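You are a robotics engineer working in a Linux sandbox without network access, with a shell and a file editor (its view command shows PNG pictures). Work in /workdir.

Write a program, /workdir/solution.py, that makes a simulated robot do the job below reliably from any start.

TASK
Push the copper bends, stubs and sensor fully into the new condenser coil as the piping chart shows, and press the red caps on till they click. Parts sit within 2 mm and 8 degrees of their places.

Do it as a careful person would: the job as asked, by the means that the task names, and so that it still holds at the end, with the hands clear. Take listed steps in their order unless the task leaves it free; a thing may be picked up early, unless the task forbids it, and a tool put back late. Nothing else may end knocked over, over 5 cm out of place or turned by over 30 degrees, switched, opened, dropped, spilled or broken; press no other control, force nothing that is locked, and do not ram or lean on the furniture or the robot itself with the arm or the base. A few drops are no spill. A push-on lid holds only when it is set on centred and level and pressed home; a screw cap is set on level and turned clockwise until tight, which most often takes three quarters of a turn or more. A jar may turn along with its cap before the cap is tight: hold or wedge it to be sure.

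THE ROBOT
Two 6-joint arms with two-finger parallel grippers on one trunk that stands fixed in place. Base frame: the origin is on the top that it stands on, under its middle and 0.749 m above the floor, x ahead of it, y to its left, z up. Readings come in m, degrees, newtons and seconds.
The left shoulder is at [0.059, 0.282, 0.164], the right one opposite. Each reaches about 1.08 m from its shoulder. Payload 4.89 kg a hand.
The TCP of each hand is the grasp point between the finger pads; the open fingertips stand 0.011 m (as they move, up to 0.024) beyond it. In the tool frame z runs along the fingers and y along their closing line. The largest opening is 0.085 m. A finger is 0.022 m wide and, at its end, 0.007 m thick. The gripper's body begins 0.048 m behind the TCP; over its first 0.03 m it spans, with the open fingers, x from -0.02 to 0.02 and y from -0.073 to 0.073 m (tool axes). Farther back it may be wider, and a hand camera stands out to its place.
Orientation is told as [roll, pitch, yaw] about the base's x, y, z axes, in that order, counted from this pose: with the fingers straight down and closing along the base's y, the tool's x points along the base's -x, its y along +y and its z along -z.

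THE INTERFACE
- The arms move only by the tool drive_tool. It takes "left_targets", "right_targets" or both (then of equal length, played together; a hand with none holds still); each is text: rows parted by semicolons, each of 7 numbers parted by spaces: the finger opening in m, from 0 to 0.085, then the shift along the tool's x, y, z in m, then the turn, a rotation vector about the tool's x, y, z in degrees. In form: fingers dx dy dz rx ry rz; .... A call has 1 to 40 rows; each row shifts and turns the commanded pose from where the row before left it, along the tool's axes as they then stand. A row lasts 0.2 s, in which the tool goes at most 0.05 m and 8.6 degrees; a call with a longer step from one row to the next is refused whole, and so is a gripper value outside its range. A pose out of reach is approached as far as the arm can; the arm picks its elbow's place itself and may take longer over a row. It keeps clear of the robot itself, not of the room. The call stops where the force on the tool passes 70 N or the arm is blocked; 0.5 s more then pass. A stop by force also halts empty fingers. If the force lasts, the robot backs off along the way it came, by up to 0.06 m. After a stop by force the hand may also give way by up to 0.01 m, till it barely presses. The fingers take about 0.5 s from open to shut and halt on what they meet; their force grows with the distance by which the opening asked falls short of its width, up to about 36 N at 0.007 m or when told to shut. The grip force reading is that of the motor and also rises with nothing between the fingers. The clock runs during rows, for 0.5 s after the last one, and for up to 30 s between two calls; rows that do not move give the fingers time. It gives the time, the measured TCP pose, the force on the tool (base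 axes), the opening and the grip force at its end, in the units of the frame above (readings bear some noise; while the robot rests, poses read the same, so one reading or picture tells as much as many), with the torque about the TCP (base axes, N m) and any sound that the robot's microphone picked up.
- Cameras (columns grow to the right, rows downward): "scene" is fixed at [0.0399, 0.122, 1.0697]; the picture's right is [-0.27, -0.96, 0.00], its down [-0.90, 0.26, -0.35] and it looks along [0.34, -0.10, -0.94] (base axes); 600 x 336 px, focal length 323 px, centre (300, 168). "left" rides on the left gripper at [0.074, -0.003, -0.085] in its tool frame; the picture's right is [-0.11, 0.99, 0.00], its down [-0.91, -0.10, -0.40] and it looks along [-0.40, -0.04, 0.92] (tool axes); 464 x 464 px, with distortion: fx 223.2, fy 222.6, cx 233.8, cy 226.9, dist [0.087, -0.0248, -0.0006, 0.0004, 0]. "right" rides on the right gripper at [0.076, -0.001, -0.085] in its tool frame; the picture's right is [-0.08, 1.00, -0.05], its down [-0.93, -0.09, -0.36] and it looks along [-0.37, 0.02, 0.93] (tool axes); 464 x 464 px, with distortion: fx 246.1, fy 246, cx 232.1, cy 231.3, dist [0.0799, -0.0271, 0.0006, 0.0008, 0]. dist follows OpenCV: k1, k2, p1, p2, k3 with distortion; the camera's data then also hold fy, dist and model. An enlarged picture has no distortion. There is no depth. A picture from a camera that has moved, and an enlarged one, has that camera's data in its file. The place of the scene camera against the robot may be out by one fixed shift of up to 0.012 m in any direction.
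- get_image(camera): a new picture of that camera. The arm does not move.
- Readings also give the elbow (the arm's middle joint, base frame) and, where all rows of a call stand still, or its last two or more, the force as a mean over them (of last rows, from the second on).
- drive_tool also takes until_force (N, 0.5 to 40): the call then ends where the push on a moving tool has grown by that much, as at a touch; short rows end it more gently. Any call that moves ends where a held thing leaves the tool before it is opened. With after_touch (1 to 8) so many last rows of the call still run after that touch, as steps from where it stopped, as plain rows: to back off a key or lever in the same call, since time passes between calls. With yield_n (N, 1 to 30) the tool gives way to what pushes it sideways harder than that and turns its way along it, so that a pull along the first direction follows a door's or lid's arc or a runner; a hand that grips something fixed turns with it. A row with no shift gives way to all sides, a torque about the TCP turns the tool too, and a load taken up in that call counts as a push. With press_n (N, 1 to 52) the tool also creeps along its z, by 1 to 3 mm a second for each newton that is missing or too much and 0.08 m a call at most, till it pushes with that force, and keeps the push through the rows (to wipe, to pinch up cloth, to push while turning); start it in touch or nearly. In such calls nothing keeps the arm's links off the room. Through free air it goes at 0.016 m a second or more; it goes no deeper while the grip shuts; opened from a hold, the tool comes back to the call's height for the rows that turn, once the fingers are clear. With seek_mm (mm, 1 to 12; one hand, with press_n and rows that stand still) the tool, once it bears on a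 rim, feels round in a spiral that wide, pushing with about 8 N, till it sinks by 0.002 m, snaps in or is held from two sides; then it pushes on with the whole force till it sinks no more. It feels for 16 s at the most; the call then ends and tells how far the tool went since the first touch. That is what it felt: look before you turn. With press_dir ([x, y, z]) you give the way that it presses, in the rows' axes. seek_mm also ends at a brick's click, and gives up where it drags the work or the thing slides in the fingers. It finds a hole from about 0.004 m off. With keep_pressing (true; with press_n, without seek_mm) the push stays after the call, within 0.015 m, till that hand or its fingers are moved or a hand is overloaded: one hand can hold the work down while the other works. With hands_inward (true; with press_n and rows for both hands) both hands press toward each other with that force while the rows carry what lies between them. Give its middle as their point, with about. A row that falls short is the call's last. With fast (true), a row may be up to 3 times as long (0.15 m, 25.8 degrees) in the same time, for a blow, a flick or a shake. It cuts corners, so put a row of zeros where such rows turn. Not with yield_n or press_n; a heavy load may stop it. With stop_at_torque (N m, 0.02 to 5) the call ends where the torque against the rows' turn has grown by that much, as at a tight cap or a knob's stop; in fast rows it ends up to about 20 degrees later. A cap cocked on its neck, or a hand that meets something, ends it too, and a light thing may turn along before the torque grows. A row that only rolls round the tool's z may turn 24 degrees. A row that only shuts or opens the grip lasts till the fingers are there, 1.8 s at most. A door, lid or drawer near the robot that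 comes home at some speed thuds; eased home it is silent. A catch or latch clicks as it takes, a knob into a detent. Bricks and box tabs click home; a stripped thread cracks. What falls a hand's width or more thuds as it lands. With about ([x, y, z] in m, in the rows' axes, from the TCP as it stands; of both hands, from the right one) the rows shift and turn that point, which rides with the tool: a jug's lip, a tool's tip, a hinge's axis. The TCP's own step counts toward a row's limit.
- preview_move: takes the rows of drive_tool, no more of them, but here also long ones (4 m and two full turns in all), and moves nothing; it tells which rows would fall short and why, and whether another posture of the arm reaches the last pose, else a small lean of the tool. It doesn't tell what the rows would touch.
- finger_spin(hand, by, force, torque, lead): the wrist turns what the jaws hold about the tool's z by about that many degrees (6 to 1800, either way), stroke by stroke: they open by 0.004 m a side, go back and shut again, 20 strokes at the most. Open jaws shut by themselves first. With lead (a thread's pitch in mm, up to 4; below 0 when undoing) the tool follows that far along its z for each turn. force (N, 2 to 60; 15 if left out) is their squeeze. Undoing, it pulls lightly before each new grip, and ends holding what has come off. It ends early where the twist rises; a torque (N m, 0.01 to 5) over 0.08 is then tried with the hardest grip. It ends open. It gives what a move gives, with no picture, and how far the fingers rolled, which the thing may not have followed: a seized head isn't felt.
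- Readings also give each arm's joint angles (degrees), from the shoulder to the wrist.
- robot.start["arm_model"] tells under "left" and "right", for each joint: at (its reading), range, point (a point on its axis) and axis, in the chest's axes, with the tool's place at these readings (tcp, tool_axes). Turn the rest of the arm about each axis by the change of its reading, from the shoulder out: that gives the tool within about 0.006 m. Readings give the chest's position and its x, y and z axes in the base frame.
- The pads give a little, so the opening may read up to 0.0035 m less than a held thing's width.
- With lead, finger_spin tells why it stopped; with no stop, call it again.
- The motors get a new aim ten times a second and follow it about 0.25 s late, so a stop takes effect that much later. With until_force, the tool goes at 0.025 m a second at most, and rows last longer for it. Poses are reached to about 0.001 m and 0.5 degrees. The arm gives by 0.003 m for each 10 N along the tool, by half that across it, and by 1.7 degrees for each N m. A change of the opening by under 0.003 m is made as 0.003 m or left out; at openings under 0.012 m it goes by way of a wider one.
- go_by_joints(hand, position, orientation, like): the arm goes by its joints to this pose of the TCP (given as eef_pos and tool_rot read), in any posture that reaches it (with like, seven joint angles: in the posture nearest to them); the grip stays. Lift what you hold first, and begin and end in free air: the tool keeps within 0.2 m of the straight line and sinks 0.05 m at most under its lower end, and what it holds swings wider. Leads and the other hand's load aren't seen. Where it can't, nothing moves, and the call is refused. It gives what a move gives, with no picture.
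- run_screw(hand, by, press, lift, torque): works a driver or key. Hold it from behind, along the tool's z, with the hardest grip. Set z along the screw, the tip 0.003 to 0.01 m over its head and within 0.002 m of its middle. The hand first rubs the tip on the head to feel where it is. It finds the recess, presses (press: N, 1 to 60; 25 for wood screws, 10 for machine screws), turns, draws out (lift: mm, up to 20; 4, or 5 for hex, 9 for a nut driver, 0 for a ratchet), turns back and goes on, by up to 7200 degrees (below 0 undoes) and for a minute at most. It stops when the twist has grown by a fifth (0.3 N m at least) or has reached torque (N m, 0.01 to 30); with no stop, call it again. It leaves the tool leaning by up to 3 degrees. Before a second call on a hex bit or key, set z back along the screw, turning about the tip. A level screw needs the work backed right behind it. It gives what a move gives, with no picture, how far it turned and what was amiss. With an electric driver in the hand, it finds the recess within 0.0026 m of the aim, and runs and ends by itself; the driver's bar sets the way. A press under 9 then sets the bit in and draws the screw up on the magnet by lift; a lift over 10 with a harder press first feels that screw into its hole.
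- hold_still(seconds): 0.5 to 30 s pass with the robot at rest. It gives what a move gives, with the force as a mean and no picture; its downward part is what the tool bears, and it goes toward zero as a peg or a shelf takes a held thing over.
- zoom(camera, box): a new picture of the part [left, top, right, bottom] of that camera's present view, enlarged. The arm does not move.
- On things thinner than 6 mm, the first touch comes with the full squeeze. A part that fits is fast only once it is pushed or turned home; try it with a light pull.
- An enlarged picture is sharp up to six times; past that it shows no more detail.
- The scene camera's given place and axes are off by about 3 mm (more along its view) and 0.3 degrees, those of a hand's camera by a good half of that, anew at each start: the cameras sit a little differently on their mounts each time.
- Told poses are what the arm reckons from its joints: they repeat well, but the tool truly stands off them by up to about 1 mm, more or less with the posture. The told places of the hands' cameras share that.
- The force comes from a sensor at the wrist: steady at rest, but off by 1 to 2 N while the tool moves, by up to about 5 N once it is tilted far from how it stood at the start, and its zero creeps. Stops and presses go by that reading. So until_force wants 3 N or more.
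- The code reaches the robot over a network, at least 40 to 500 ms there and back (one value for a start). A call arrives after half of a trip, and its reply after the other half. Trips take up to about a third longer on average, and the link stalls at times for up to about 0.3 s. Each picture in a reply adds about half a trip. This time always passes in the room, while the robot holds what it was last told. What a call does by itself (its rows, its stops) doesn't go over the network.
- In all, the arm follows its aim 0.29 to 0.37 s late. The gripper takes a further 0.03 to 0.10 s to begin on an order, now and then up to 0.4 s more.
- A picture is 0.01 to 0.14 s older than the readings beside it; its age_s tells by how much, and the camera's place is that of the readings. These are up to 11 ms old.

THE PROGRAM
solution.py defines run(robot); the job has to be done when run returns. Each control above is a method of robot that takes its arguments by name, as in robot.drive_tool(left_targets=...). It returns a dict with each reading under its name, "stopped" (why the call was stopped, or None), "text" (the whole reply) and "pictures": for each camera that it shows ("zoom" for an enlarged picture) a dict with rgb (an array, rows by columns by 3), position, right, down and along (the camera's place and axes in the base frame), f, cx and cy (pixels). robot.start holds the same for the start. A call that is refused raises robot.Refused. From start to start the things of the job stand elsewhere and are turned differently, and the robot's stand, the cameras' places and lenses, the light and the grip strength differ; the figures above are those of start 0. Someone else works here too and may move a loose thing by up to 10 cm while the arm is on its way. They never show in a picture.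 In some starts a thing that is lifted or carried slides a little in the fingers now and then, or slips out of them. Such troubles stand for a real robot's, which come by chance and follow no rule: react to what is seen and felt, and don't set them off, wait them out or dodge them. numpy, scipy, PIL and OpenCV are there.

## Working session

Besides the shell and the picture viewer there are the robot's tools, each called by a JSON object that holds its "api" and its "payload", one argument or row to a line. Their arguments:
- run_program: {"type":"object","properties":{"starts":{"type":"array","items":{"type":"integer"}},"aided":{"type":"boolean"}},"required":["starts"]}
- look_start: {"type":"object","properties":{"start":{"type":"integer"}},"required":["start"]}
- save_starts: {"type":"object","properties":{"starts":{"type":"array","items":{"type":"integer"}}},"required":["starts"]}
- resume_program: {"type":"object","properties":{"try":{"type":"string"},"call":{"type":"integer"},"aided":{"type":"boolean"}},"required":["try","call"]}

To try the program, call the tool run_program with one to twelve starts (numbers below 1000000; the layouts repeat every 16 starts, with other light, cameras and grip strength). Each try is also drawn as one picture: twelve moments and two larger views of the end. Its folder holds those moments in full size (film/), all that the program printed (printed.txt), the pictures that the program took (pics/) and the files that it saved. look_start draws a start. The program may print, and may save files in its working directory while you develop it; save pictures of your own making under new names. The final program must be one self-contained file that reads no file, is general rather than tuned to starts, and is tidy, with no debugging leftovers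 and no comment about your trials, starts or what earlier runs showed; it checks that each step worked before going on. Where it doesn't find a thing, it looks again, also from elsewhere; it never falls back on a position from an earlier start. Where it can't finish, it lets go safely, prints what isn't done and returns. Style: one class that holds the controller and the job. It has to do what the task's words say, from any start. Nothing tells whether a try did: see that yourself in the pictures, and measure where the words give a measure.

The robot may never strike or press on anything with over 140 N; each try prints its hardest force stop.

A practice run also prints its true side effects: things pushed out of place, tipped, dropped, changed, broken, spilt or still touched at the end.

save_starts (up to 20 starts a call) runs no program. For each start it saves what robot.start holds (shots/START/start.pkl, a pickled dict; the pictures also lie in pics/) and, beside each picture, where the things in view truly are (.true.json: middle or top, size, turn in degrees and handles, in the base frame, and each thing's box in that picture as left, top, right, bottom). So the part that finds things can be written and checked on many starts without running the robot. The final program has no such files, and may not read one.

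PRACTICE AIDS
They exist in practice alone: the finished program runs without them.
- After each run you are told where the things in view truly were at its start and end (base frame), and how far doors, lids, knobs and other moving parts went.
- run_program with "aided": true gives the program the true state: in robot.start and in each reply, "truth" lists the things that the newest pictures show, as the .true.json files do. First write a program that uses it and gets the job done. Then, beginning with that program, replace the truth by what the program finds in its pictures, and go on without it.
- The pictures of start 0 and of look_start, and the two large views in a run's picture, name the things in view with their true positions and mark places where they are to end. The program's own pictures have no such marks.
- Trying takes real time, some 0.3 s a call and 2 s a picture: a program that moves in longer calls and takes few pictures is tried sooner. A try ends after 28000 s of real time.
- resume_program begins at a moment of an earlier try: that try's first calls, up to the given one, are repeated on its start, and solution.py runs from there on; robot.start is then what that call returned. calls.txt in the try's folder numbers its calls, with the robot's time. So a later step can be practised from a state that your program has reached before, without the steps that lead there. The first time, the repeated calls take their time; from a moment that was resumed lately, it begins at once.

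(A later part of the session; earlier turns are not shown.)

```bash
cd /workdir && sed -n 470,930p dev/main.py
```

```text
    def tool(self, hand):
        frame = pose(self.state[hand + "_eef_pos"])
        frame[:3, :3] = Rotation.from_euler("xyz", self.state[hand + "_tool_rot"], True).as_matrix()
        return frame @ DOWN

    def drive(self, hand, rows, **options):
        """Plays rows of shifts and turns; tells whether the call was stopped."""
        text = "; ".join(" ".join(f"{v:.6f}" for v in (self.gap[hand], *row)) for row in rows)
        try:
            self.state = self.robot.drive_tool(**{hand + "_targets": text}, **options)
        except self.robot.Refused as refusal:
            raise RuntimeError(f"a move was refused: {refusal}") from refusal
        heard = str(self.state.get("heard", ""))
        self.clicked |= "snap" in heard or "click" in heard
        return bool(self.state["stopped"])

    def follow(self, hand, way, step=0.048, **options):
        """Moves in straight lines through the poses; tells whether it got to the last."""
        poses = [self.aim[hand]]
        for goal in way:
            start, change = poses[-1], inv(poses[-1]) @ goal
            shift, turn = change[:3, 3], turn_of(change)
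            count = int(max(norm(shift) / step, norm(turn) / 8.4)) + 1
            poses += [start @ pose(shift * i / count, turn * i / count) for i in range(1, count + 1)]
        steps = [inv(a) @ b for a, b in zip(poses, poses[1:])]
        rows = [(*change[:3, 3], *turn_of(change)) for change in steps]
        stopped = any(self.drive(hand, rows[i:i + 40], **options) for i in range(0, len(rows), 40))
        miss = inv(poses[-1]) @ self.tool(hand)
        share = 1.0 if stopped else 0.0 if options else 0.3
        arrived = not stopped and norm(miss[:3, 3]) < 0.004 and norm(turn_of(miss)) < 2
        share = share if arrived or options else 1.0
        self.aim[hand] = poses[-1] @ pose(share * miss[:3, 3], share * turn_of(miss))
        return arrived

    def go(self, hand, *way, **options):
        if not self.follow(hand, way, **options):
            raise RuntimeError(f"the {hand} hand was held up")

    def back_off(self, hand, height, step=0.02):
        """Rises out of a touch, after which the arm's aim has to be read anew."""
        self.follow(hand, [raised(self.aim[hand], height)], step)
        self.aim[hand] = self.tool(hand)

    def travel(self, hand, goal, onward=()):
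        """Goes round all obstacles. Parks the other arm if it is in the way, here or onward."""
        other = self.arm_solids(OTHER[hand])
        other[:, 15] += 0.03
        way = None
        if all(self.clearance(hand, tool, self.gap[hand], other, -1) > 0 for tool in onward):
            way = self.route(hand, goal, np.vstack([self.obstacles(), other]))
        if way is None:
            self.park(OTHER[hand])
            way = self.route(hand, goal, np.vstack([self.obstacles(), self.arm_solids(OTHER[hand])]))
        if way is None:
            raise RuntimeError(f"the {hand} hand has no clear way")
        self.go(hand, *way)

    def park(self, hand):
        goal = downward((0.37, 0.6 * SIDE[hand], 0.38), -30 * SIDE[hand])
        if norm(self.aim[hand] - goal) > 0.05:
            way = self.route(hand, goal, np.vstack([self.obstacles(), self.arm_solids(OTHER[hand])]))
            if way is None:
                raise RuntimeError(f"the {hand} hand cannot get out of the way")
            self.go(hand, *way)

    def set_gap(self, hand, gap):
        gap = round(min(gap, WIDE), 3)
        if gap != self.gap[hand]:
            self.gap[hand] = gap
            self.drive(hand, np.zeros((2, 6)))

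    def press(self, hand, force, rows=6, **options):
        """Pushes down, aiming inwards as far as the arm yields outwards; gives the height reached."""
        inwards = unit((apply(MIRROR[hand], SHOULDER) - self.aim[hand][:3, 3]) * [1, 1, 0])
        way = [float(v) for v in unit(0.18 * inwards - [0, 0, 1]) @ self.aim[hand][:3, :3]]
        self.drive(hand, np.zeros((rows, 6)), press_n=force, press_dir=way, **options)
        self.aim[hand] = self.tool(hand)
        return self.aim[hand][2, 3]

    def feel_down(self, hand, goal, force):
        """Creeps to the goal or until it meets something; gives the height left to go."""
        self.follow(hand, [goal], 0.0012, until_force=force)
        return self.tool(hand)[2, 3] - goal[2, 3]

    def easiest(self, hand, choices, gap, room, test=None):
        """Of (cost, pose) choices, the cheapest to get to that leaves this much room."""
        now, solids, ranked = joints_for(hand, self.aim[hand]), self.obstacles(), []
        for cost, tool in choices:
            joints = joints_for(hand, tool)
            if joints is not None and now is not None:
                ranked.append((cost + self.effort(now, joints), tool))
        for _, tool in sorted(ranked, key=lambda choice: choice[0]):
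            if self.clearance(hand, tool, gap, solids) > room and (test is None or test(tool)):
                return tool
        raise RuntimeError(f"the {hand} hand has no room there")

    # ------------------------------------------------------------------ taking pictures

    def view_of(self, hand, picture):
        camera = pose(picture["position"])
        axes = np.array([picture["right"], picture["down"], picture["along"]]).T
        camera[:3, :3] = Rotation.from_matrix(axes).as_matrix()
        return SimpleNamespace(
            rgb=np.asarray(picture["rgb"]), camera=camera @ self.trim[hand],
            focal=np.array([picture["f"], picture.get("fy", picture["f"])]),
            centre=np.array([picture["cx"], picture["cy"]]) - 0.5, dist=picture.get("dist", (0, 0)))

    def look(self, hand, point=None, radius=0.06):
        """A picture by the hand's camera, whole or enlarged round a point."""
        if point is None:
            return self.view_of(hand, self.robot.get_image(camera=hand)["pictures"][hand])
        lens = self.lens[hand]
        lens.camera, size = self.tool(hand) @ self.mount[hand], np.array(lens.rgb.shape[1::-1])
        half = int(np.clip(radius * pixels_per_metre(lens, point), size.min() / 12 + 1, size.min() / 2))
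        middle = np.clip(project(lens, point), half, size - half).astype(int)
        box = [int(v) for v in (*(middle - half), *(middle + half))]
        return self.view_of(hand, self.robot.zoom(camera=hand, box=box)["pictures"]["zoom"])

    @staticmethod
    def mark_colours(view, point):
        """Adds maps of where the view shows copper, red and blue things about as far off as point."""
        detail = pixels_per_metre(view, point)
        log = np.log(blurred(view.rgb, 0.7 if detail < 1500 else 1.2) + 8)
        view.warmth, yellow = log[..., 0] - log[..., 1], log[..., 1] - log[..., 2]
        window = np.ones((int(0.012 * detail) * 2 + 1,) * 2, np.uint8)
        ground = cv2.morphologyEx(cv2.medianBlur(view.warmth, 5), cv2.MORPH_OPEN, window)
        wood = (view.warmth > 0) & (view.warmth + yellow > 0.45) & (view.warmth - ground < 0.1)
        ground = np.maximum(ground, np.percentile(ground[wood], 30) if wood.mean() > 0.1 else 0.15)
        warm, red = ramp(view.warmth - ground, 0.07, 0.19), ramp(view.warmth - 1.5 * yellow, 0.1, 0.4)
        view.masks = {"warm": warm, "red": warm * red, "blue": ramp(-view.warmth - yellow, 0.05, 0.35)}
        view.light, view.ground = log.mean(2), ground

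    def mark_parts(self, view, point):
        """Marks the colours, with a tube's gleams and dark bore, but without the coil's blue foot."""
        self.mark_colours(view, point)
        warm, blue, detail = view.masks["warm"], view.masks["blue"], pixels_per_metre(view, point)
        gleam = ramp(cv2.morphologyEx(view.light, cv2.MORPH_TOPHAT, disc(0.005 * detail)), 0.2, 0.35)
        whole = np.maximum(warm, gleam * cv2.dilate(warm, disc(0.0025 * detail)) * (1 - blue))
        view.masks["warm"] = cv2.morphologyEx(whole, cv2.MORPH_CLOSE, disc(0.0045 * detail))
        added = view.masks["warm"] - warm
        view.warmth += added * np.maximum(view.ground + 0.2 - view.warmth, 0)
        plate = shown(view, moved(self.work, boxes(np.array(COIL_FOOT) * self.scale, 0.002))) > 0
        tint = blurred(view.rgb[..., 2], 1) - blurred(view.rgb[..., 0], 1)
        paint = tint[plate & (blue * view.seen > 0.5)]
        if len(paint):
            blue[plate] *= ramp(tint[plate] / np.percentile(paint, 70), 1.3, 1.7)

    def look_down(self, hand, point, radius=None):
        """A picture of the bench, with its parts and what is hidden in it marked."""
        view = self.look(hand) if radius is None else self.look(hand, point, radius)
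        own = self.arm_solids(hand)[:-1]
        own[:, 15] += 0.002
        view.seen = ramp(shown(view, np.vstack([self.screens(), own, self.arm_solids(OTHER[hand])])), 0.5, 0)
        self.mark_parts(view, point)
        return view

    def vantage(self, hand, point, earlier):
        """A tool pose with a free, slanting view of the point from a new side."""
        choices, solids = [], self.screens()
        for yaw, pitch, right, down in itertools.product(range(0, 360, 30), (0, -15, 20),
                                                         (-0.4, 0, 0.4), (-0.4, -0.1)):
            tool = downward((0, 0, 0), yaw, pitch)
            camera = tool @ self.mount[hand]
            sight = camera[:3, :3] @ unit(np.array([right, down, 1]))
            apart = min([math.degrees(math.acos(min(sight @ unit(point - view.camera[:3, 3]), 1)))
                         for view in earlier] + [55])
            cost = abs(math.degrees(math.acos(-sight[2])) - 35) / 15 + (55 - apart) / 8
            choices += [(cost + abs(pitch) / 60 + 10 * far, pose(point - far * sight - camera[:3, 3]) @ tool)
                        for far in (0.25, 0.32, 0.42)]
        around = point + grid((-0.004, 0.004), (-0.004, 0.004), (-0.015, 0.025)).reshape(-1, 3)

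        def free(tool):
            eye = (tool @ self.mount[hand])[:3, 3]
            upper_arm = moved(arm_frames(hand, joints_for(hand, tool))[0], link_solids()[0])
            return not crossed(eye, around - eye, np.vstack([solids, upper_arm])).any()

        return self.easiest(hand, choices, self.gap[hand], 0.025, free)

    # ------------------------------------------------------------------ the coil and its chart

    @staticmethod
    def spot_coil(view):
        """x, y, z, yaw and scale of the coil from the pattern of its tube ends, or None."""
        plane = grid(np.arange(0.08, 0.65, 0.0015), np.arange(-0.4, 0.4, 0.0015) + view.camera[1, 3],
                     RIM_HEIGHT)
        log = np.log(blurred(view.rgb, 0.8) + 8)
        warmth = sample(log[..., 0] - log[..., 1], project(view, plane))
        spots = blurred(warmth, 4.5) - blurred(warmth, 8)
        spots = plane[(spots == cv2.dilate(spots, np.ones((13, 13)))) & (spots > 0.015)][:, :2]
        tree, spots, holes = cKDTree(spots), spots @ [1, 1j], HOLES[:, :2] @ [1, 1j]
        margins = grid((-0.028, 0.028), np.linspace(-0.186, 0.186, 49)).reshape(-1, 2) @ [1, 1j]
        tint, fits = log[..., 0] - log[..., 2] - 1, []
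        for first, second in itertools.permutations(spots, 2):
            factor = (second - first) / (holes[10] - holes[1])
            if 0.88 < abs(factor) < 1.12 and factor.real > 0:
                laid = first + factor * (holes - holes[1])
                miss, match = tree.query(np.c_[laid.real, laid.imag])
                good = miss < 0.006
                if good.sum() >= 20:
                    factor, middle = np.polyfit(holes[good], spots[match][good], 1)
                    plate = middle + factor * margins
                    plate = np.c_[plate.real, plate.imag, np.full(len(plate), COIL_TOP[0][1][2])]
                    fits.append((sample(tint, project(view, plate)).mean() - good.sum() / 100, good.sum(), factor, middle))
        _, count, factor, middle = min(fits, key=lambda fit: fit[0], default=(0, 0, 0, 0))
        if count < 23:
            return None
        return np.array([middle.real, middle.imag, RIM_HEIGHT, np.angle(factor, True), abs(factor)])

    @staticmethod
    def rim_points(coil, radius):
        """Points round all the rims, and their outward directions."""
        around = np.linspace(0, 2 * np.pi, 20, endpoint=False)
        spokes = np.tile(np.c_[np.cos(around), np.sin(around), 0 * around], (24, 1))
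        frame = pose(coil[:3], (0, 0, coil[3]))
        points = (np.repeat(HOLES * [1, 1, 0], 20, 0) + radius * spokes) * coil[4]
        return apply(frame, points), spokes @ frame[:3, :3].T

    def rim_edges(self, view, camera, coil, radius, reach):
        """Where the view shows rims against the end plate: their numbers, pixels and normals."""
        points, spokes = self.rim_points(coil, radius)
        slant = (camera[:3, 3] - points) / (camera[2, 3] - coil[2])
        pixels = project(view, points, camera)
        inside = ((pixels > 10) & (pixels < np.array(view.rgb.shape[1::-1]) - 10)).all(1)
        offsets = np.linspace(-reach, reach, 41)
        lines = project(view, points[:, None] + spokes[:, None] * offsets[:, None], camera)
        colours = sample(blurred(view.rgb, 0.8), lines)
        fall = -np.gradient(colours[..., 0] - colours[..., 2], axis=1) * np.exp(-(offsets / reach) ** 2 / 2)
        peak = fall.argmax(1)
        use = inside & ((slant * spokes).sum(1) < 0.08) & (norm(slant, axis=1) < 1.25)
        if use.sum() < 20:
            raise RuntimeError("the coil is out of view")
        use = np.flatnonzero(use & (peak % 40 > 0) & (fall.max(1) > 0.4 * np.median(fall.max(1)[use])))
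        along = unit(project(view, points + np.cross([0, 0, 1e-3], spokes), camera) - pixels)
        return use, lines[use, peak[use]], along[use, ::-1] * [1, -1]

    def fit_coil(self, views, coil, rim_height=None):
        """Fits the coil, and the camera's error on its mount, to the rims in several views."""
        prior = np.r_[coil, RIM_RADIUS, np.zeros(6)]
        spread = np.r_[0.02, 0.02, 0.01, 3, 0.03, 0.0002, [0.002] * 3, [0.2] * 3]
        values = prior.copy()
        if rim_height is not None:
            prior[2], spread[2] = rim_height, 0.0001

        def misses(trial, edges):
            points = self.rim_points(trial, trial[5])[0]
            trim = pose(trial[6:9], trial[9:])
            off = [((found - project(view, points[use], view.camera @ trim)) * normals).sum(1)
                   for view, (use, found, normals) in zip(views, edges)]
            return np.r_[0.3 * np.arcsinh(np.concatenate(off) / 0.5), (trial - prior) / spread]

        for reach in (0.005, 0.004, 0.003, 0.002, 0.0012, 0.0012):
            trim = pose(values[6:9], values[9:])
            edges = [self.rim_edges(view, view.camera @ trim, values, values[5], reach) for view in views]
            result = least_squares(misses, values, x_scale=spread, args=(edges,), max_nfev=12)
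            values = result.x
        if np.median(abs(result.fun)) > 0.3:
            raise RuntimeError("the coil's tube ends do not fit the pictures")
        return values[:5], pose(values[6:9], values[9:])

    def place_coil(self, hand, coil):
        self.scale = float(coil[4])
        self.work = self.coil[hand] = pose(coil[:3] - [0, 0, RIM_HEIGHT * coil[4]], (0, 0, coil[3]))

    def find_coil(self):
        for hand, x, y in (("right", 0.33, -0.08), ("right", 0.36, -0.2), ("left", 0.33, 0.05),
                           ("left", 0.42, -0.08), ("right", 0.42, 0.0), ("left", 0.3, 0.2)):
            self.travel(hand, downward((x, y, 0.37)))
            view = self.look(hand)
            coil = self.spot_coil(view)
            if coil is not None:
                self.travel(hand, downward((x, coil[1] + np.copysign(0.12, coil[1] - y), 0.36)))
                return self.fit_coil([view, self.look(hand)], coil)[0]
        raise RuntimeError("the coil was not found")

    def calibrate(self, hand, coil):
        """Measures the coil as this arm reckons it: by views from all round, and by a touch."""
        frame, side, views = raised(self.work, RIM_HEIGHT * self.scale), SIDE[hand], []
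        self.set_gap(hand, WIDE)
        for y, height, yaw, radius in ((0.12, 0.09, 0, 0.07), (0, 0.14, 80, 0.11), (0, 0.14, -30, 0.11),
                                       (0, 0.14, -140, 0.11), (0, 0.25, -60, 0.19), (-0.12, 0.09, 0, 0.07)):
            self.travel(hand, frame @ downward((0.04 * (y != 0), y * side, height), yaw * side))
            views.append(self.look(hand, apply(frame, (0, y * side, 0)), radius))
        self.place_coil(hand, self.fit_coil(views, coil)[0])
        self.set_gap(hand, 0)
        on_rim = self.work @ downward(HOLES[6] * self.scale + [0, 0, fingertip(0)])
        self.travel(hand, raised(on_rim, 0.03))
        self.go(hand, raised(on_rim, 0.008), until_force=8)
        if self.feel_down(hand, raised(on_rim, -0.01), 5) < 0.002:
            raise RuntimeError("the coil was not felt where it is seen")
        rim_height = self.press(hand, 10, 3) - fingertip(0)
        self.back_off(hand, 0.05)
        coil, self.trim[hand] = self.fit_coil(views, coil, rim_height)
        self.place_coil(hand, coil)
        return coil

    def locate_chart(self, view):
        """The chart's pose and a function that gives the colours at places on its diagram."""
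        picture = blurred(view.rgb, 0.8)
        log = np.log(picture + 8)
        vivid = ramp(log.max(2) - log.min(2), 0.3, 0.7)
        lean = pose(turn=(0, 30, 0))

        def pixels(places, boards):
            flat = apply(lean, np.c_[0 * places[:, 0], places[:, 1], places[:, 0] + 0.196])
            x, y, yaw, size = np.atleast_2d(boards).T[..., None]
            foot = x + 1j * y + size * np.exp(1j * np.radians(yaw)) * (flat[:, :2] @ [1, 1j])
            return project(view, apply(self.work, np.dstack([foot.real, foot.imag, size * flat[:, 2]])))

        bars = grid(-0.08, (np.arange(-2, 3)[:, None] * 0.079 + [-0.03, 0, 0.03]).ravel())
        inked = np.vstack([HOLES[:, :2], WELL[:2], bars])
        blank = np.vstack([grid((-0.095, -0.064, -0.028, 0.028), np.linspace(-0.17, 0.17, 8)).reshape(-1, 2),
                           grid((-0.08, -0.013, 0.013), (-0.2, 0.2)).reshape(-1, 2),
                           grid(-0.08, np.arange(-1.5, 2) * 0.079)])

        def mismatch(boards, image):
            return sample(image, pixels(blank, boards)).mean(1) - sample(image, pixels(inked, boards)).mean(1)

        boards = grid(np.arange(0.12, 0.27, 0.008), np.arange(-0.2, 0.2, 0.008), np.arange(-12, 13, 4.0),
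                      (0.97, 1.0, 1.03)).reshape(-1, 4)
        soft, steps = blurred(vivid, 2.5), np.vstack([np.zeros(4), np.diag([0.005, 0.005, 2, 0.015])])
        rough = np.concatenate([mismatch(some, soft) for some in np.array_split(boards, 10)])
        best = min((minimize(lambda b: mismatch(b, soft)[0], board, method="Nelder-Mead",
                             options={"initial_simplex": board + steps})
                    for board in boards[np.argsort(rough)[:8]]), key=lambda result: result.fun).x
        paper = np.median(sample(picture, pixels(blank, best))[0], 0) + 1
        frame = self.work @ pose((*best[:2], 0), (0, 0, best[2])) @ lean
        return frame, lambda places: sample(picture, pixels(places, best))[0] / paper

    @staticmethod
    def decode_chart(colours_at):
        """The (kind, holes) that the diagram shows, or None if they do not add up."""
        def tints(places):
            log = np.log(colours_at(places) + 0.05)
            return log - log.mean(1, keepdims=True)

        kinds = ("short", "tall", "necked", "collared", None)
        legend = np.vstack([tints(grid(-0.08, np.arange(2, -2, -1) * 0.079)), np.zeros(3)])

        def read(places):
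            return [kinds[i] for i in norm(tints(places)[:, None] - legend, axis=2).argmin(1)]

        marks = read(HOLES)
        found = [(kind, (i,)) for i, kind in enumerate(marks) if kind in ("necked", "collared")]
        for i, j in itertools.combinations(range(24), 2):
            kind = marks[i]
            if kind == marks[j] and abs(norm(HOLES[i] - HOLES[j]) - SPAN.get(kind, 0)) < 0.001:
                line = read(np.linspace(HOLES[i], HOLES[j], 15))
                if line[7] is not None and line.count(None) <= 2:
                    found.append((kind, (i, j)))
        return found if sorted(i for _, holes in found for i in holes) == list(range(24)) else None

    def read_chart(self):
        for hand, x, y, pitch in (("left", 0.0, 0.0, -38), ("left", 0.05, 0.1, -35),
                                  ("right", 0.03, -0.1, -35), ("right", -0.03, 0.0, -45)):
            self.set_gap(hand, WIDE)
            self.travel(hand, self.work @ downward((x, y, 0.34), 0, pitch))
            frame, colours_at = self.locate_chart(self.look(hand))
            plan = self.decode_chart(colours_at)
            if plan:
                break
        else:
            raise RuntimeError("the piping chart could not be read")
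        self.chart = frame
        for kind, holes in plan:
            ends = HOLES[list(holes)]
            label = "-".join(("front ", "back ")[i // 12] + str(i % 12 + 1) for i in holes)
            self.add_slot(kind, label, ends.mean(0), np.angle((ends[-1] - ends[0]) @ [1, 1j, 0], True))
            if kind == "collared":
                self.add_slot("cap", label, ends[0] + [0, 0, HEIGHT[kind] - DEPTH[kind]])
        self.add_slot("sensor", "the well", WELL)

    def add_slot(self, kind, label, mouth, yaw=0.0):
        seat = pose((mouth - [0, 0, DEPTH[kind]]) * self.scale, (0, 0, yaw))
        self.slots.append(SimpleNamespace(kind=kind, label=label, pose=seat, filled=False, home=False))

    def seat(self, hand, slot):
        """The pose of the part that sits home in this slot, as this arm reckons it."""
        return self.coil[hand] @ slot.pose

    def open_slots(self, kind):
        """The empty slots of this kind under which all that belongs there is home."""
        def under(low, high):
            return (norm((low.pose - high.pose)[:2, 3]) < 0.005
                    and (low.kind, high.kind) in (("short", "tall"), ("collared", "cap")))

        return [slot for slot in self.slots if slot.kind == kind and not slot.filled
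                and all(low.home for low in self.slots if under(low, slot))]

    # ------------------------------------------------------------------ seeing the parts

    def stances(self, kind, step=15):
        """The poses in which a part can rest with its middle above the origin."""
        body = self.shape(kind)
        lying = pose((0, 0, body.rings[..., 1].max()), (90, 0, 0)) @ pose(-body.middle)
        return ([pose(turn=(0, 0, yaw)) for yaw in range(0, 180 if kind in SPAN else 1, step)]
                + [pose(turn=(0, 0, yaw)) @ lying for yaw in range(0, 360, step)])

    def match(self, guesses, shifts, views):
        """Shifts each (kind, pose) to where it covers most of its colour; gives the best first."""
        centre = np.mean([apply(frame, self.shape(kind).middle) for kind, frame in guesses], 0)
        cells, scores = grid(np.arange(-48, 49), np.arange(-48, 49))[..., ::-1], 0
        for view in views:
            origin, cell = project(view, centre), 0.0015 * pixels_per_metre(view, centre)
            votes = {colour: sample(blurred((2.4 * mask - 1) * view.seen, cell / 2), origin + cell * cells)
                     for colour, mask in view.masks.items()}
            offsets, rows = (project(view, centre + shifts) - origin) / cell, []
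            for kind, frame in guesses:
                rows.append(0)
                for colour, rings in self.shape(kind).pieces.items():
                    rings = project(view, apply(frame, rings[:, ::2]))
                    mask, corner = silhouette((rings - origin) / cell * 3, 2)
                    mask = cv2.blur(mask.astype(np.float32), (3, 3))[::3, ::3]
                    cover = cv2.filter2D(votes[colour], -1, mask, anchor=(0, 0), borderType=cv2.BORDER_CONSTANT)
                    rows[-1] += sample(cover, offsets + corner / 3 + 48)
            scores = scores + np.array(rows)
        return [(guesses[i][0], pose(shifts[scores[i].argmax()]) @ guesses[i][1])
                for i in np.argsort(-scores.max(1))]

    def outline(self, kind, frame, view):
        """Points of the part on its outline in this view, and the outline's normals there."""
        body = self.shape(kind)
        cell = pixels_per_metre(view, frame[:3, 3]) / 3000
        mask, corner = silhouette(project(view, apply(frame, body.rings)) / cell, 2)
        line = max(cv2.findContours(mask, cv2.RETR_EXTERNAL, cv2.CHAIN_APPROX_NONE)[0], key=len)[:, 0]
        normals = unit(np.roll(line, -4, 0) - np.roll(line, 4, 0))[::3, ::-1] * [-1, 1]
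        tree = cKDTree(project(view, apply(frame, body.skin)) / cell - corner)
        return body.skin[tree.query(line[::3] + 3 * normals)[1]], normals

    def edges(self, kind, frame, view, reach):
        """For visible outline points: how far out the picture's edge lies, and how plain it is."""
        points, normals = self.outline(kind, frame, view)
        normals = normals * pixels_per_metre(view, frame[:3, 3])
        pixels, offsets = project(view, apply(frame, points)), np.linspace(-reach, reach, 31)
        lines = pixels[:, None] + normals[:, None] * offsets[:, None]
        step = 0.0005 * normals[:, None]
        fall = sample(view.warmth, lines - step) - sample(view.warmth, lines + step)
        if kind == "sensor":
            fall[points[:, 2] > 0.02105 * self.scale] *= -1
        fall *= np.exp(-(offsets / reach) ** 2 / 2)
        seen = np.minimum(sample(view.seen, pixels + 0.0015 * normals), sample(view.seen, pixels)) > 0.5
        plain = ramp(fall.max(1), 0.03, 0.12) * (fall.argmax(1) % 30 > 0)
        return points[seen], normals[seen], offsets[fall.argmax(1)][seen], plain[seen]

    def refine(self, kind, frame, views, spread):
        """Pulls a pose onto the edges in the views, as far as spread (shift, turn) makes likely."""
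        pivot, change = pose(apply(frame, self.shape(kind).middle)), np.zeros(6)

        def changed(amounts):
            return pivot @ pose(*(amounts * spread).reshape(2, 3)) @ inv(pivot) @ frame

        for reach in (0.004, 0.003, 0.0025, 0.002, 0.0015, 0.0012):
            rows, wanted = [np.eye(6)], [-change]
            nudged = [changed(change + 0.01 * axis) for axis in np.vstack([np.zeros(6), np.eye(6)])]
            for view in views:
                points, normals, off, plain = self.edges(kind, nudged[0], view, reach)
                out = np.array([(project(view, apply(trial, points)) * normals).sum(1) for trial in nudged])
                weight = np.sqrt(plain / (1 + (3 * off / reach) ** 2) ** 2) / 0.001
                rows.append(((out[1:] - out[0]) * 100 * weight / (normals ** 2).sum(1)).T)
                wanted.append(off * weight)
            change = change + np.linalg.lstsq(np.vstack(rows), np.concatenate(wanted), rcond=None)[0]
```

```bash
cd /workdir && sed -n 930,1370p dev/main.py
```

```text
            change = change + np.linalg.lstsq(np.vstack(rows), np.concatenate(wanted), rcond=None)[0]
        return changed(change)

    def agreement(self, kind, frame, views):
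        """From 0 to 1: how well the part's colours fill its silhouette and end there."""
        inside, union, body = 0.0, 1.0, self.shape(kind)
        for view in views:
            cell = pixels_per_metre(view, frame[:3, 3]) / 2000
            mask, corner = silhouette(project(view, apply(frame, body.rings)) / cell, 14)
            pixels = (np.indices(mask.shape)[::-1].transpose(1, 2, 0) + corner) * cell
            seen = sample(view.seen, pixels)
            colour = np.max([sample(view.masks[name], pixels) for name in body.pieces], 0) * seen
            inside += (colour * mask).sum()
            union += (np.maximum(seen, 0.1) * mask + colour * (1 - mask)).sum()
        return inside / union

    def sharpness(self, kind, frame, views):
        """The share of the part's visible outline that lies on an edge in the views."""
        found = [self.edges(kind, frame, view, 0.002)[2:] for view in views]
        off, plain = (np.concatenate(values) for values in zip(*found))
        return (plain * ramp(abs(off), 0.0012, 0.0005)).sum() / (len(off) + 10)

    def best_fit(self, guesses, shifts, views, spread):
        """The part, of these guesses, that explains close views best."""
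        fits = []
        for kind, frame in self.match(guesses, shifts, views)[:4]:
            frame = self.refine(kind, frame, views, spread)
            quality = math.sqrt(self.agreement(kind, frame, views) * self.sharpness(kind, frame, views))
            fits.append(SimpleNamespace(kind=kind, pose=frame, quality=quality))
        return max(fits, key=lambda fit: fit.quality)

    def resting_guesses(self, colour, point):
        """Every way in which a part of this colour may rest near the point."""
        foot, near = pose((*point[:2], self.work[2, 3])), np.arange(-0.021, 0.022, 0.0015)
        guesses = [(kind, foot @ stance) for kind in HEIGHT if COLOUR.get(kind, "copper") == colour
                   for stance in self.stances(kind)]
        return guesses, grid(near, near, (0, 0.004, 0.008, 0.016)).reshape(-1, 3)

    def fit_resting(self, colour, point, views):
        return self.best_fit(*self.resting_guesses(colour, point), views, np.array([0.005, 0.005, 0.002, 5, 5, 15]))

    def find_parts(self, views):
        """The loose parts on which overlapping views of the bench agree."""
        space = apply(self.work, grid(np.arange(-0.33, 0.385, 0.003), np.arange(-0.62, 0.6, 0.003),
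                                      (0.008, 0.018, 0.03, 0.042, 0.054)))
        pixels = [project(view, space) for view in views]
        count = sum(sample(view.seen, where) for view, where in zip(views, pixels))
        shares = {name: (sum(sample(view.masks[name] * view.seen, where) for view, where in zip(views, pixels))
                         / np.maximum(count, 1.4)).max(2) for name in views[0].masks}
        found = []
        for name in ("warm", "blue"):
            solid = cv2.dilate((shares[name] > 0.6).astype(np.uint8), np.ones((3, 3)))
            blobs, labels, stats, middles = cv2.connectedComponentsWithStats(solid)
            for blob in range(1, blobs):
                point = space[round(middles[blob, 1]), round(middles[blob, 0]), 1]
                colour = name if name == "blue" else "red" if shares["red"][labels == blob].max() > 0.5 else "copper"
                showing = [view for view in views if sample(view.seen, project(view, point[None]))[0] > 0.5]
                showing = sorted(showing, key=lambda view: norm(view.camera[:3, 3] - point))[:4]
                if showing and stats[blob, 4] > 12 and stats[blob, 2:4].max() < 45:
                    kind, frame = self.match(*self.resting_guesses(colour, point), showing)[0]
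                    found.append(SimpleNamespace(kind=kind, pose=frame, failures=0, examined=False,
                                                 quality=self.agreement(kind, frame, showing)))
        parts = []
        for part in sorted(found, key=lambda part: -part.quality):
            if part.quality > 0.3 and all(norm(self.middle(part) - self.middle(kept)) > 0.018 for kept in parts):
                parts.append(part)
        return parts

    def middle(self, part):
        return apply(part.pose, self.shape(part.kind).middle)

    def survey(self):
        """Looks over the whole bench, each time from somewhat different places."""
        shift = (0.0, -0.05, 0.04)[self.surveys % 3]
        self.surveys += 1
        views = []
        for hand in (self.worker, OTHER[self.worker]):
            self.set_gap(hand, WIDE)
            for x, y in ((0.0, 0.09), (0.2, 0.09), (0.2, 0.28), (0.0, 0.28), (0.0, 0.46), (0.2, 0.46)):
                place = np.array([x + shift, (y + shift / 2) * SIDE[hand], 0.33])
                choices = [(8 * (ahead + up), self.work @ downward(place + [ahead, 0, up], 0, 100 * ahead))
                           for ahead in (0, 0.04, 0.08, 0.14) for up in (0, 0.03, 0.06)]
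                self.travel(hand, self.easiest(hand, choices, WIDE, 0.025))
                views.append(self.look_down(hand, apply(self.work, place * [1, 1, 0])))
        self.parts = self.find_parts(views)

    def examine(self, hand, part):
        """Settles a part's kind and pose by close views from two or three sides."""
        views = []
        for _ in range(3):
            point = self.middle(part)
            self.travel(hand, self.vantage(hand, point, views))
            views.append(self.look_down(hand, point, 0.06))
            if len(views) > 1:
                fit = self.fit_resting(COLOUR.get(part.kind, "copper"), point, views)
                if fit.quality > 0.7:
                    break
        if fit.quality < 0.5:
            self.forget(part)
            raise RuntimeError(f"no {NAME[part.kind]} is there on a closer look")
        part.kind, part.pose, part.quality, part.examined = fit.kind, fit.pose, fit.quality, True

    def forget(self, part):
        self.parts = [other for other in self.parts if other is not part]

    def look_at_held(self, hand):
        """The other hand's picture of this one's fingers, placed in the tool frame by their outline."""
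        point = np.array([0, 0, 0.03])
        view = self.look(OTHER[hand], apply(self.tool(hand), point))
        view.camera = inv(self.tool(hand)) @ view.camera
        self.mark_colours(view, point)
        coloured = np.clip(sum(view.masks.values()), 0, 1)
        dark = ramp(np.percentile(view.light, 70) - view.light, 0.3, 0.5)
        view.seen = 1 - dark * (1 - coloured)
        eye, cells = view.camera[:3, 3], grid(np.arange(-45, 125), np.arange(-170, 171)) * 0.0003
        plane = cells @ np.array([[0, 0, 1], unit(np.cross(eye, [0, 0, 1]))])
        fingers = crossed(eye, plane[20:-20, 20:-20] - eye, finger_solids(self.state[hand + "_opening"]))
        shown = sample((2 * dark - 1) * (1 - coloured), project(view, plane))
        score = cv2.matchTemplate(shown, 2 * fingers.astype(np.float32) - 1, cv2.TM_CCORR)
        column, row = cv2.minMaxLoc(blurred(score, 1.5))[3]
        view.camera = pose(plane[20, 20] - plane[row, column]) @ view.camera
        return view

    def measure_held(self, hand):
        """Shows the part to the other hand, which measures how it sits in the fingers."""
        watcher, side, held = OTHER[hand], SIDE[hand], self.held
        posts = [self.work @ downward((0.085, -side * y, 0.235), 90 * side, -64) for y in (0.3, 0.34, 0.26, 0.4)]
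        if min(norm(post - self.aim[watcher]) for post in posts) > 0.05:
            self.set_gap(watcher, WIDE)
            self.travel(watcher, self.easiest(watcher, zip(range(4), posts), WIDE, 0.015))
        views = []
        for yaws in ((35, -35, 145, -145), None):
            yaws = yaws or (-yaw, 180 - yaw)
            shows = [(0, self.work @ downward((0.085, side * 0.04, 0.24), yaw)) for yaw in yaws]
            show = self.easiest(hand, shows, self.gap[hand], 0.02)
            yaw = turn_of(inv(self.work) @ show @ DOWN)[2]
            self.travel(hand, show)
            self.check_grip(hand)
            views.append(self.look_at_held(hand))
        pinch, near = pose((0, 0, 0.018)), np.arange(-0.012, 0.0125, 0.001)
        guesses = [(held.kind, pinch @ pose(turn=(0, swing, 0)) @ inv(pinch) @ held.pose)
                   for swing in range(-48, 49, 8)]
        fit = self.best_fit(guesses, grid(near, 0, near).reshape(-1, 3), views,
                            np.array([0.004, 0.0005, 0.004, 2, 10, 2]))
        if fit.quality < 0.5:
            raise RuntimeError(f"the {NAME[held.kind]} is not seen well in the fingers")
        held.pose = fit.pose

    # ------------------------------------------------------------------ choosing grips

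    def grips(self, kind, frame):
        """The ways to take a resting part by either hand, cheapest first."""
        found = []
        for turns, width, edge, shoulder, cost in GRIPS[kind]:
            for turn, pitch, aside in itertools.product(turns, range(-60, 61, 15), (0, -0.006, 0.006)):
                height = (edge + shoulder * min(abs(math.tan(math.radians(pitch))), 1)) * self.scale
                grip = downward((0, 0, height), turn, pitch) @ pose((aside, 0, -fingertip(width)))
                tool = frame @ grip
                if abs(tool[2, 1]) > 0.35 or tool[2, 2] > -0.45:
                    continue
                for hand in SIDE:
                    joints = joints_for(hand, tool)
                    if joints is not None:
                        price = (cost + abs(pitch) / 20 + 3 * (1 + tool[2, 2]) + 120 * abs(aside)
                                 + abs(joints[5] - joints[0]) / 300 + max(75 - joints[2], 0) / 12
                                 - 3 * SIDE[hand] * (tool[1, 3] - self.work[1, 3] / 2) + 0.3 * (hand != self.worker))
                        found.append(SimpleNamespace(hand=hand, tool=tool, hold=inv(grip), cost=price,
                                                     width=width * self.scale, gap=round(width + 0.012, 3)))
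        return sorted(found, key=lambda grip: grip.cost)

    def room(self, hand, tool, gap, solids):
        """The least clearance on the way straight down to this pose."""
        least = 1.0
        for height in (0, 0.06, 0.015, 0.035):
            least = min(least, self.clearance(hand, raised(tool, height), gap, solids))
            if least < 0.001:
                break
        return least

    def cheapest(self, choices, solids, usable=None):
        """Of choices sorted by cost, the best once lack of room is counted in; None if none fits."""
        best, least = None, np.inf
        for choice in choices:
            if choice.cost >= least:
                break
            room = self.room(choice.hand, choice.tool, choice.gap, solids)
            cost = choice.cost + 3 * max(1 - room / 0.008, 0) ** 2
            if room >= 0.001 and cost < least and (usable is None or usable(choice)):
                best, least = choice, cost
        return best

    def placings(self, hand, hold, width, targets):
        """The tool poses that put a part so held at these (cost, pose, slot), cheapest first."""
        found = []
        for cost, frame, slot in targets:
            tool = frame @ inv(hold)
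            joints = joints_for(hand, tool) if tool[2, 2] < -0.4 else None
            if joints is not None:
                price = cost + abs(joints[5] - joints[0]) / 200 + abs(joints[4] - 90) / 60
                found.append(SimpleNamespace(hand=hand, tool=tool, pose=frame, slot=slot, cost=price,
                                             gap=round(width + 0.007, 3)))
        return sorted(found, key=lambda placing: placing.cost)

    def way_in(self, kind, hand, hold, width, solids):
        """How a part so held goes into an open slot, or None."""
        targets = [(-6 * SIDE[hand] * slot.pose[1, 3], self.seat(hand, slot) @ pose(turn=(0, 0, turn)), slot)
                   for slot in self.open_slots(kind) for turn in GRIPS[kind][0][0]]
        return self.cheapest(self.placings(hand, hold, width, targets), solids)

    def way_down(self, kind, hand, hold, width, solids, moves):
        """How to set a part so held on free bench, at most so many moves from its slot, or None."""
        spots = apply(self.work, grid(np.arange(-0.14, 0.31, 0.02), np.arange(-0.4, 0.41, 0.02), 0).reshape(-1, 3))
        worth = np.minimum(distances(spots, solids), 0.09)
        worth[norm(abs(spots[:, :2]) - abs(SHOULDER[:2]), axis=1) < 0.27] = 0
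        stances = self.stances(kind, 30)
        if moves == 1:
            stances = [pose(turn=(0, 0, yaw)) for yaw in range(0, 360, 30)]
        targets = []
        while worth.max() > 0.04 and len(targets) < 6 * len(stances):
            spot = spots[worth.argmax()]
            targets += [(-20 * worth.max(), pose(spot) @ stance, None) for stance in stances]
            worth[norm(spots - spot, axis=1) < 0.12] = 0
        return self.cheapest(self.placings(hand, hold, width, targets), solids,
                             lambda rest: self.way_up(kind, rest.pose, solids, moves))

    def way_up(self, kind, frame, solids, moves, hands=tuple(SIDE)):
        """The best grip from which a resting part gets into a slot in so many moves, or None."""
        def leads_on(grip):
            if moves == 1:
                return self.way_in(kind, grip.hand, grip.hold, grip.width, solids)
            return self.way_down(kind, grip.hand, grip.hold, grip.width, solids, moves - 1)

        return self.cheapest([grip for grip in self.grips(kind, frame) if grip.hand in hands], solids, leads_on)

    def plan_grip(self, part, most=3):
        solids = self.obstacles(but=part)
        for moves in range(1, most + 1):
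            grip = self.way_up(part.kind, part.pose, solids, moves)
            if grip:
                return grip
        return None

    # ------------------------------------------------------------------ handling one part

    def check_grip(self, hand):
        if not -0.004 < self.state[hand + "_opening"] - self.held.width < 0.006:
            kind, self.held = self.held.kind, None
            raise RuntimeError(f"the {NAME[kind]} is not in the fingers")

    def pick(self, part, grip):
        hand, solids = grip.hand, self.obstacles(but=part)
        self.worker = hand
        self.set_gap(hand, grip.gap)
        back = unit(np.array([0, 0, 1]) - grip.tool[2, 1] * grip.tool[:3, 1])
        self.travel(hand, pose(0.02 * back + [0, 0, 0.04]) @ grip.tool, [grip.tool])
        view = self.look_down(hand, self.middle(part), 0.05)
        frame = self.refine(part.kind, part.pose, [view], np.array([0.002, 0.002, 1e-5, 0.01, 0.01, 1]))
        if len(self.edges(part.kind, frame, view, 0.002)[0]) < 25:
            frame = part.pose
        elif self.sharpness(part.kind, frame, [view]) < 0.35:
            raise RuntimeError(f"the {NAME[part.kind]} is no longer where it was")
        tool = frame @ inv(grip.hold)
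        self.go(hand, pose(0.02 * back) @ tool, tool, until_force=10)
        self.set_gap(hand, 0)
        self.held = SimpleNamespace(kind=part.kind, pose=inv(self.tool(hand)) @ frame, width=grip.width)
        self.check_grip(hand)
        self.forget(part)
        load, gap = self.load(hand), round(grip.width, 3)

        def lift_room(shift):
            return min(self.clearance(hand, pose((*shift, height)) @ tool, gap, solids, load=load)
                       for height in (0.02, 0.04, 0.06))

        shift = max(grid((0, -0.006, 0.006), (0, -0.006, 0.006)).reshape(-1, 2),
                    key=lambda shift: min(lift_room(shift), 0.005) - norm(shift) / 10)
        self.go(hand, raised(tool, 0.003), pose((*shift, 0.012)) @ tool, pose((*shift, 0.06)) @ tool, step=0.02)
        self.check_grip(hand)

    def let_go(self, hand, gap, height):
        self.set_gap(hand, gap)
        self.held = None
        self.back_off(hand, height)

    def set_down(self, rest):
        hand, kind = rest.hand, self.held.kind
        self.travel(hand, raised(rest.tool, 0.05), [rest.tool])
        self.check_grip(hand)
        self.go(hand, raised(rest.tool, 0.005), until_force=8)
        self.feel_down(hand, raised(rest.tool, -0.005), 3)
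        self.parts.append(SimpleNamespace(kind=kind, pose=rest.pose, quality=1.0, failures=0, examined=False))
        self.let_go(hand, rest.gap + 0.006, 0.06)

    def insert(self, placing):
        """Leads the part in as far as its tight fit and lets go; False if it would not enter."""
        hand, tool, depth = placing.hand, placing.tool, DEPTH[placing.slot.kind]
        above = raised(tool, depth + 0.03)
        self.travel(hand, above, [tool])
        self.check_grip(hand)
        self.clicked = False

        def push(force):
            goal = raised(self.aim[hand], tool[2, 3] - self.aim[hand][2, 3] - 0.007)
            return self.feel_down(hand, goal, force) - 0.007

        if self.follow(hand, [raised(tool, depth + 0.002)], until_force=8):
            left = push(8)
            if left > 0.004:
                left = push(16)
            if abs(left - depth) < 0.003:
                self.press(hand, 18, 3, seek_mm=4)
                left = push(16)
            if -0.003 < left < depth - 0.0045:
                placing.slot.filled = True
                self.let_go(hand, placing.gap, 0.035)
                return True
        self.back_off(hand, above[2, 3] - self.aim[hand][2, 3], 0.01)
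        return False

    def press_home(self, hand, slot):
        """Presses on the part with the shut fingertips, and checks how deep it then sits."""
        top = apply(self.seat(hand, slot), (0, 0, HEIGHT[slot.kind] * self.scale + fingertip(0)))
        yaw = turn_of(self.seat(hand, slot))[2]
        hover, solids = DEPTH[slot.kind] + 0.004, self.obstacles()
        above = self.easiest(hand, [(0, downward(top + [0, 0, hover], yaw + turn)) for turn in ALL_ROUND], 0, 0.008,
                             lambda tool: self.clearance(hand, raised(tool, 0.004 - hover), 0, solids) > 0.002)
        self.set_gap(hand, 0)
        for _ in range(3):
            self.travel(hand, above)
            self.follow(hand, [raised(above, -hover - 0.004)], 0.0025, until_force=5)
            proud = self.tool(hand)[2, 3] - top[2]
            for force, rows in ((PRESS_FORCE / 2, 2), (PRESS_FORCE, 6)):
                if -0.0025 < proud < DEPTH[slot.kind] - 0.002:
                    proud = self.press(hand, force, rows) - top[2]
            self.back_off(hand, 0.045)
            if not SEATED_WITHIN < proud < DEPTH[slot.kind] - 0.002:
                break
        slot.filled = proud > -0.0025
        slot.home = slot.filled and proud < SEATED_WITHIN
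        if not slot.home:
            raise RuntimeError(f"the {NAME[slot.kind]} at {slot.label} is {1000 * proud:+.1f} mm from home")

    def handle(self, part, kinds):
        """Brings a part into its slot, or to a free spot where it can be gripped better."""
        grip = self.plan_grip(part, 1)
        self.examine(grip.hand if grip else "left" if part.pose[1, 3] > 0 else "right", part)
        if part.kind not in kinds or not self.open_slots(part.kind):
            return
        grip = self.plan_grip(part)
        if grip is None:
            raise RuntimeError(f"the {NAME[part.kind]} cannot be gripped where it is")
        self.pick(part, grip)
        for _ in range(3):
            self.measure_held(grip.hand)
            placing = self.way_in(part.kind, grip.hand, self.held.pose, grip.width, self.obstacles())
            if placing is None:
                break
            if self.insert(placing):
                self.press_home(grip.hand, placing.slot)
                return
        self.put_aside()

    def put_aside(self):
        held = self.held
        for moves in (1, 2):
            rest = self.way_down(held.kind, self.worker, held.pose, held.width, self.obstacles(), moves)
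            if rest:
                self.set_down(rest)
                return
        raise RuntimeError(f"there is no room to set the {NAME[held.kind]} down")

    def recover(self):
        """After a step that failed: frees the hands and lifts them out of the work."""
        for hand in SIDE:
            if self.tool(hand)[2, 3] < self.work[2, 3] + 0.2:
                if self.held is None and self.gap[hand] == 0 < self.state[hand + "_opening"] - 0.003:
                    self.set_gap(hand, self.state[hand + "_opening"] + 0.008)
                self.follow(hand, [raised(self.aim[hand], 0.05)], 0.02)
        if self.held is not None:
            self.put_aside()

    # ------------------------------------------------------------------ the job

    def prepare(self):
        for hand in SIDE:
            x, y, z = self.aim[hand][:3, 3]
            self.go(hand, raised(self.aim[hand], max(0.38 - z, 0)), downward((min(x, 0.45), y, 0.38)))
        coil = self.find_coil()
        for hand in ("right", "left"):
            self.place_coil(hand, coil)
            coil = self.calibrate(hand, coil)
        self.worker = "left"
        self.read_chart()
        self.survey()

    def attempt(self, step, *arguments):
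        try:
            step(*arguments)
            return True
        except RuntimeError as trouble:
            print("Setback:", trouble)
            return False

    def do_stage(self, kinds):
        searches = 0
        for _ in range(8 + 3 * sum(slot.kind in kinds for slot in self.slots)):
            wanted = [kind for kind in kinds if self.open_slots(kind)]
            choice = [part for part in self.parts
                      if part.kind in (wanted if part.examined else kinds) and part.failures < 3]
            if not wanted or (not choice and searches == 3):
                return
            if not choice:
                searches += 1
                self.attempt(self.survey)
                continue
            part = min(choice, key=lambda part: 2 * part.failures + (part.pose[2, 2] < 0.9) + 2 * (part.quality < 0.45)
                       - SIDE[self.worker] * part.pose[1, 3])
            if not self.attempt(self.handle, part, kinds):
                part.failures += 1
                self.attempt(self.recover)

    def run(self):
        if self.attempt(self.prepare):
            for kinds in STAGES:
                self.do_stage(kinds)
        self.attempt(self.recover)
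        for hand in SIDE:
            self.attempt(self.park, hand)
        undone = [f"{NAME[slot.kind]} at {slot.label}" for slot in self.slots if not slot.home]
        if undone or not self.slots:
            print("Not done:", ", ".join(undone) or "no part is fitted")
        else:
            print("All parts are pressed home.")


def run(robot):
    CoilFitter(robot).run()
```

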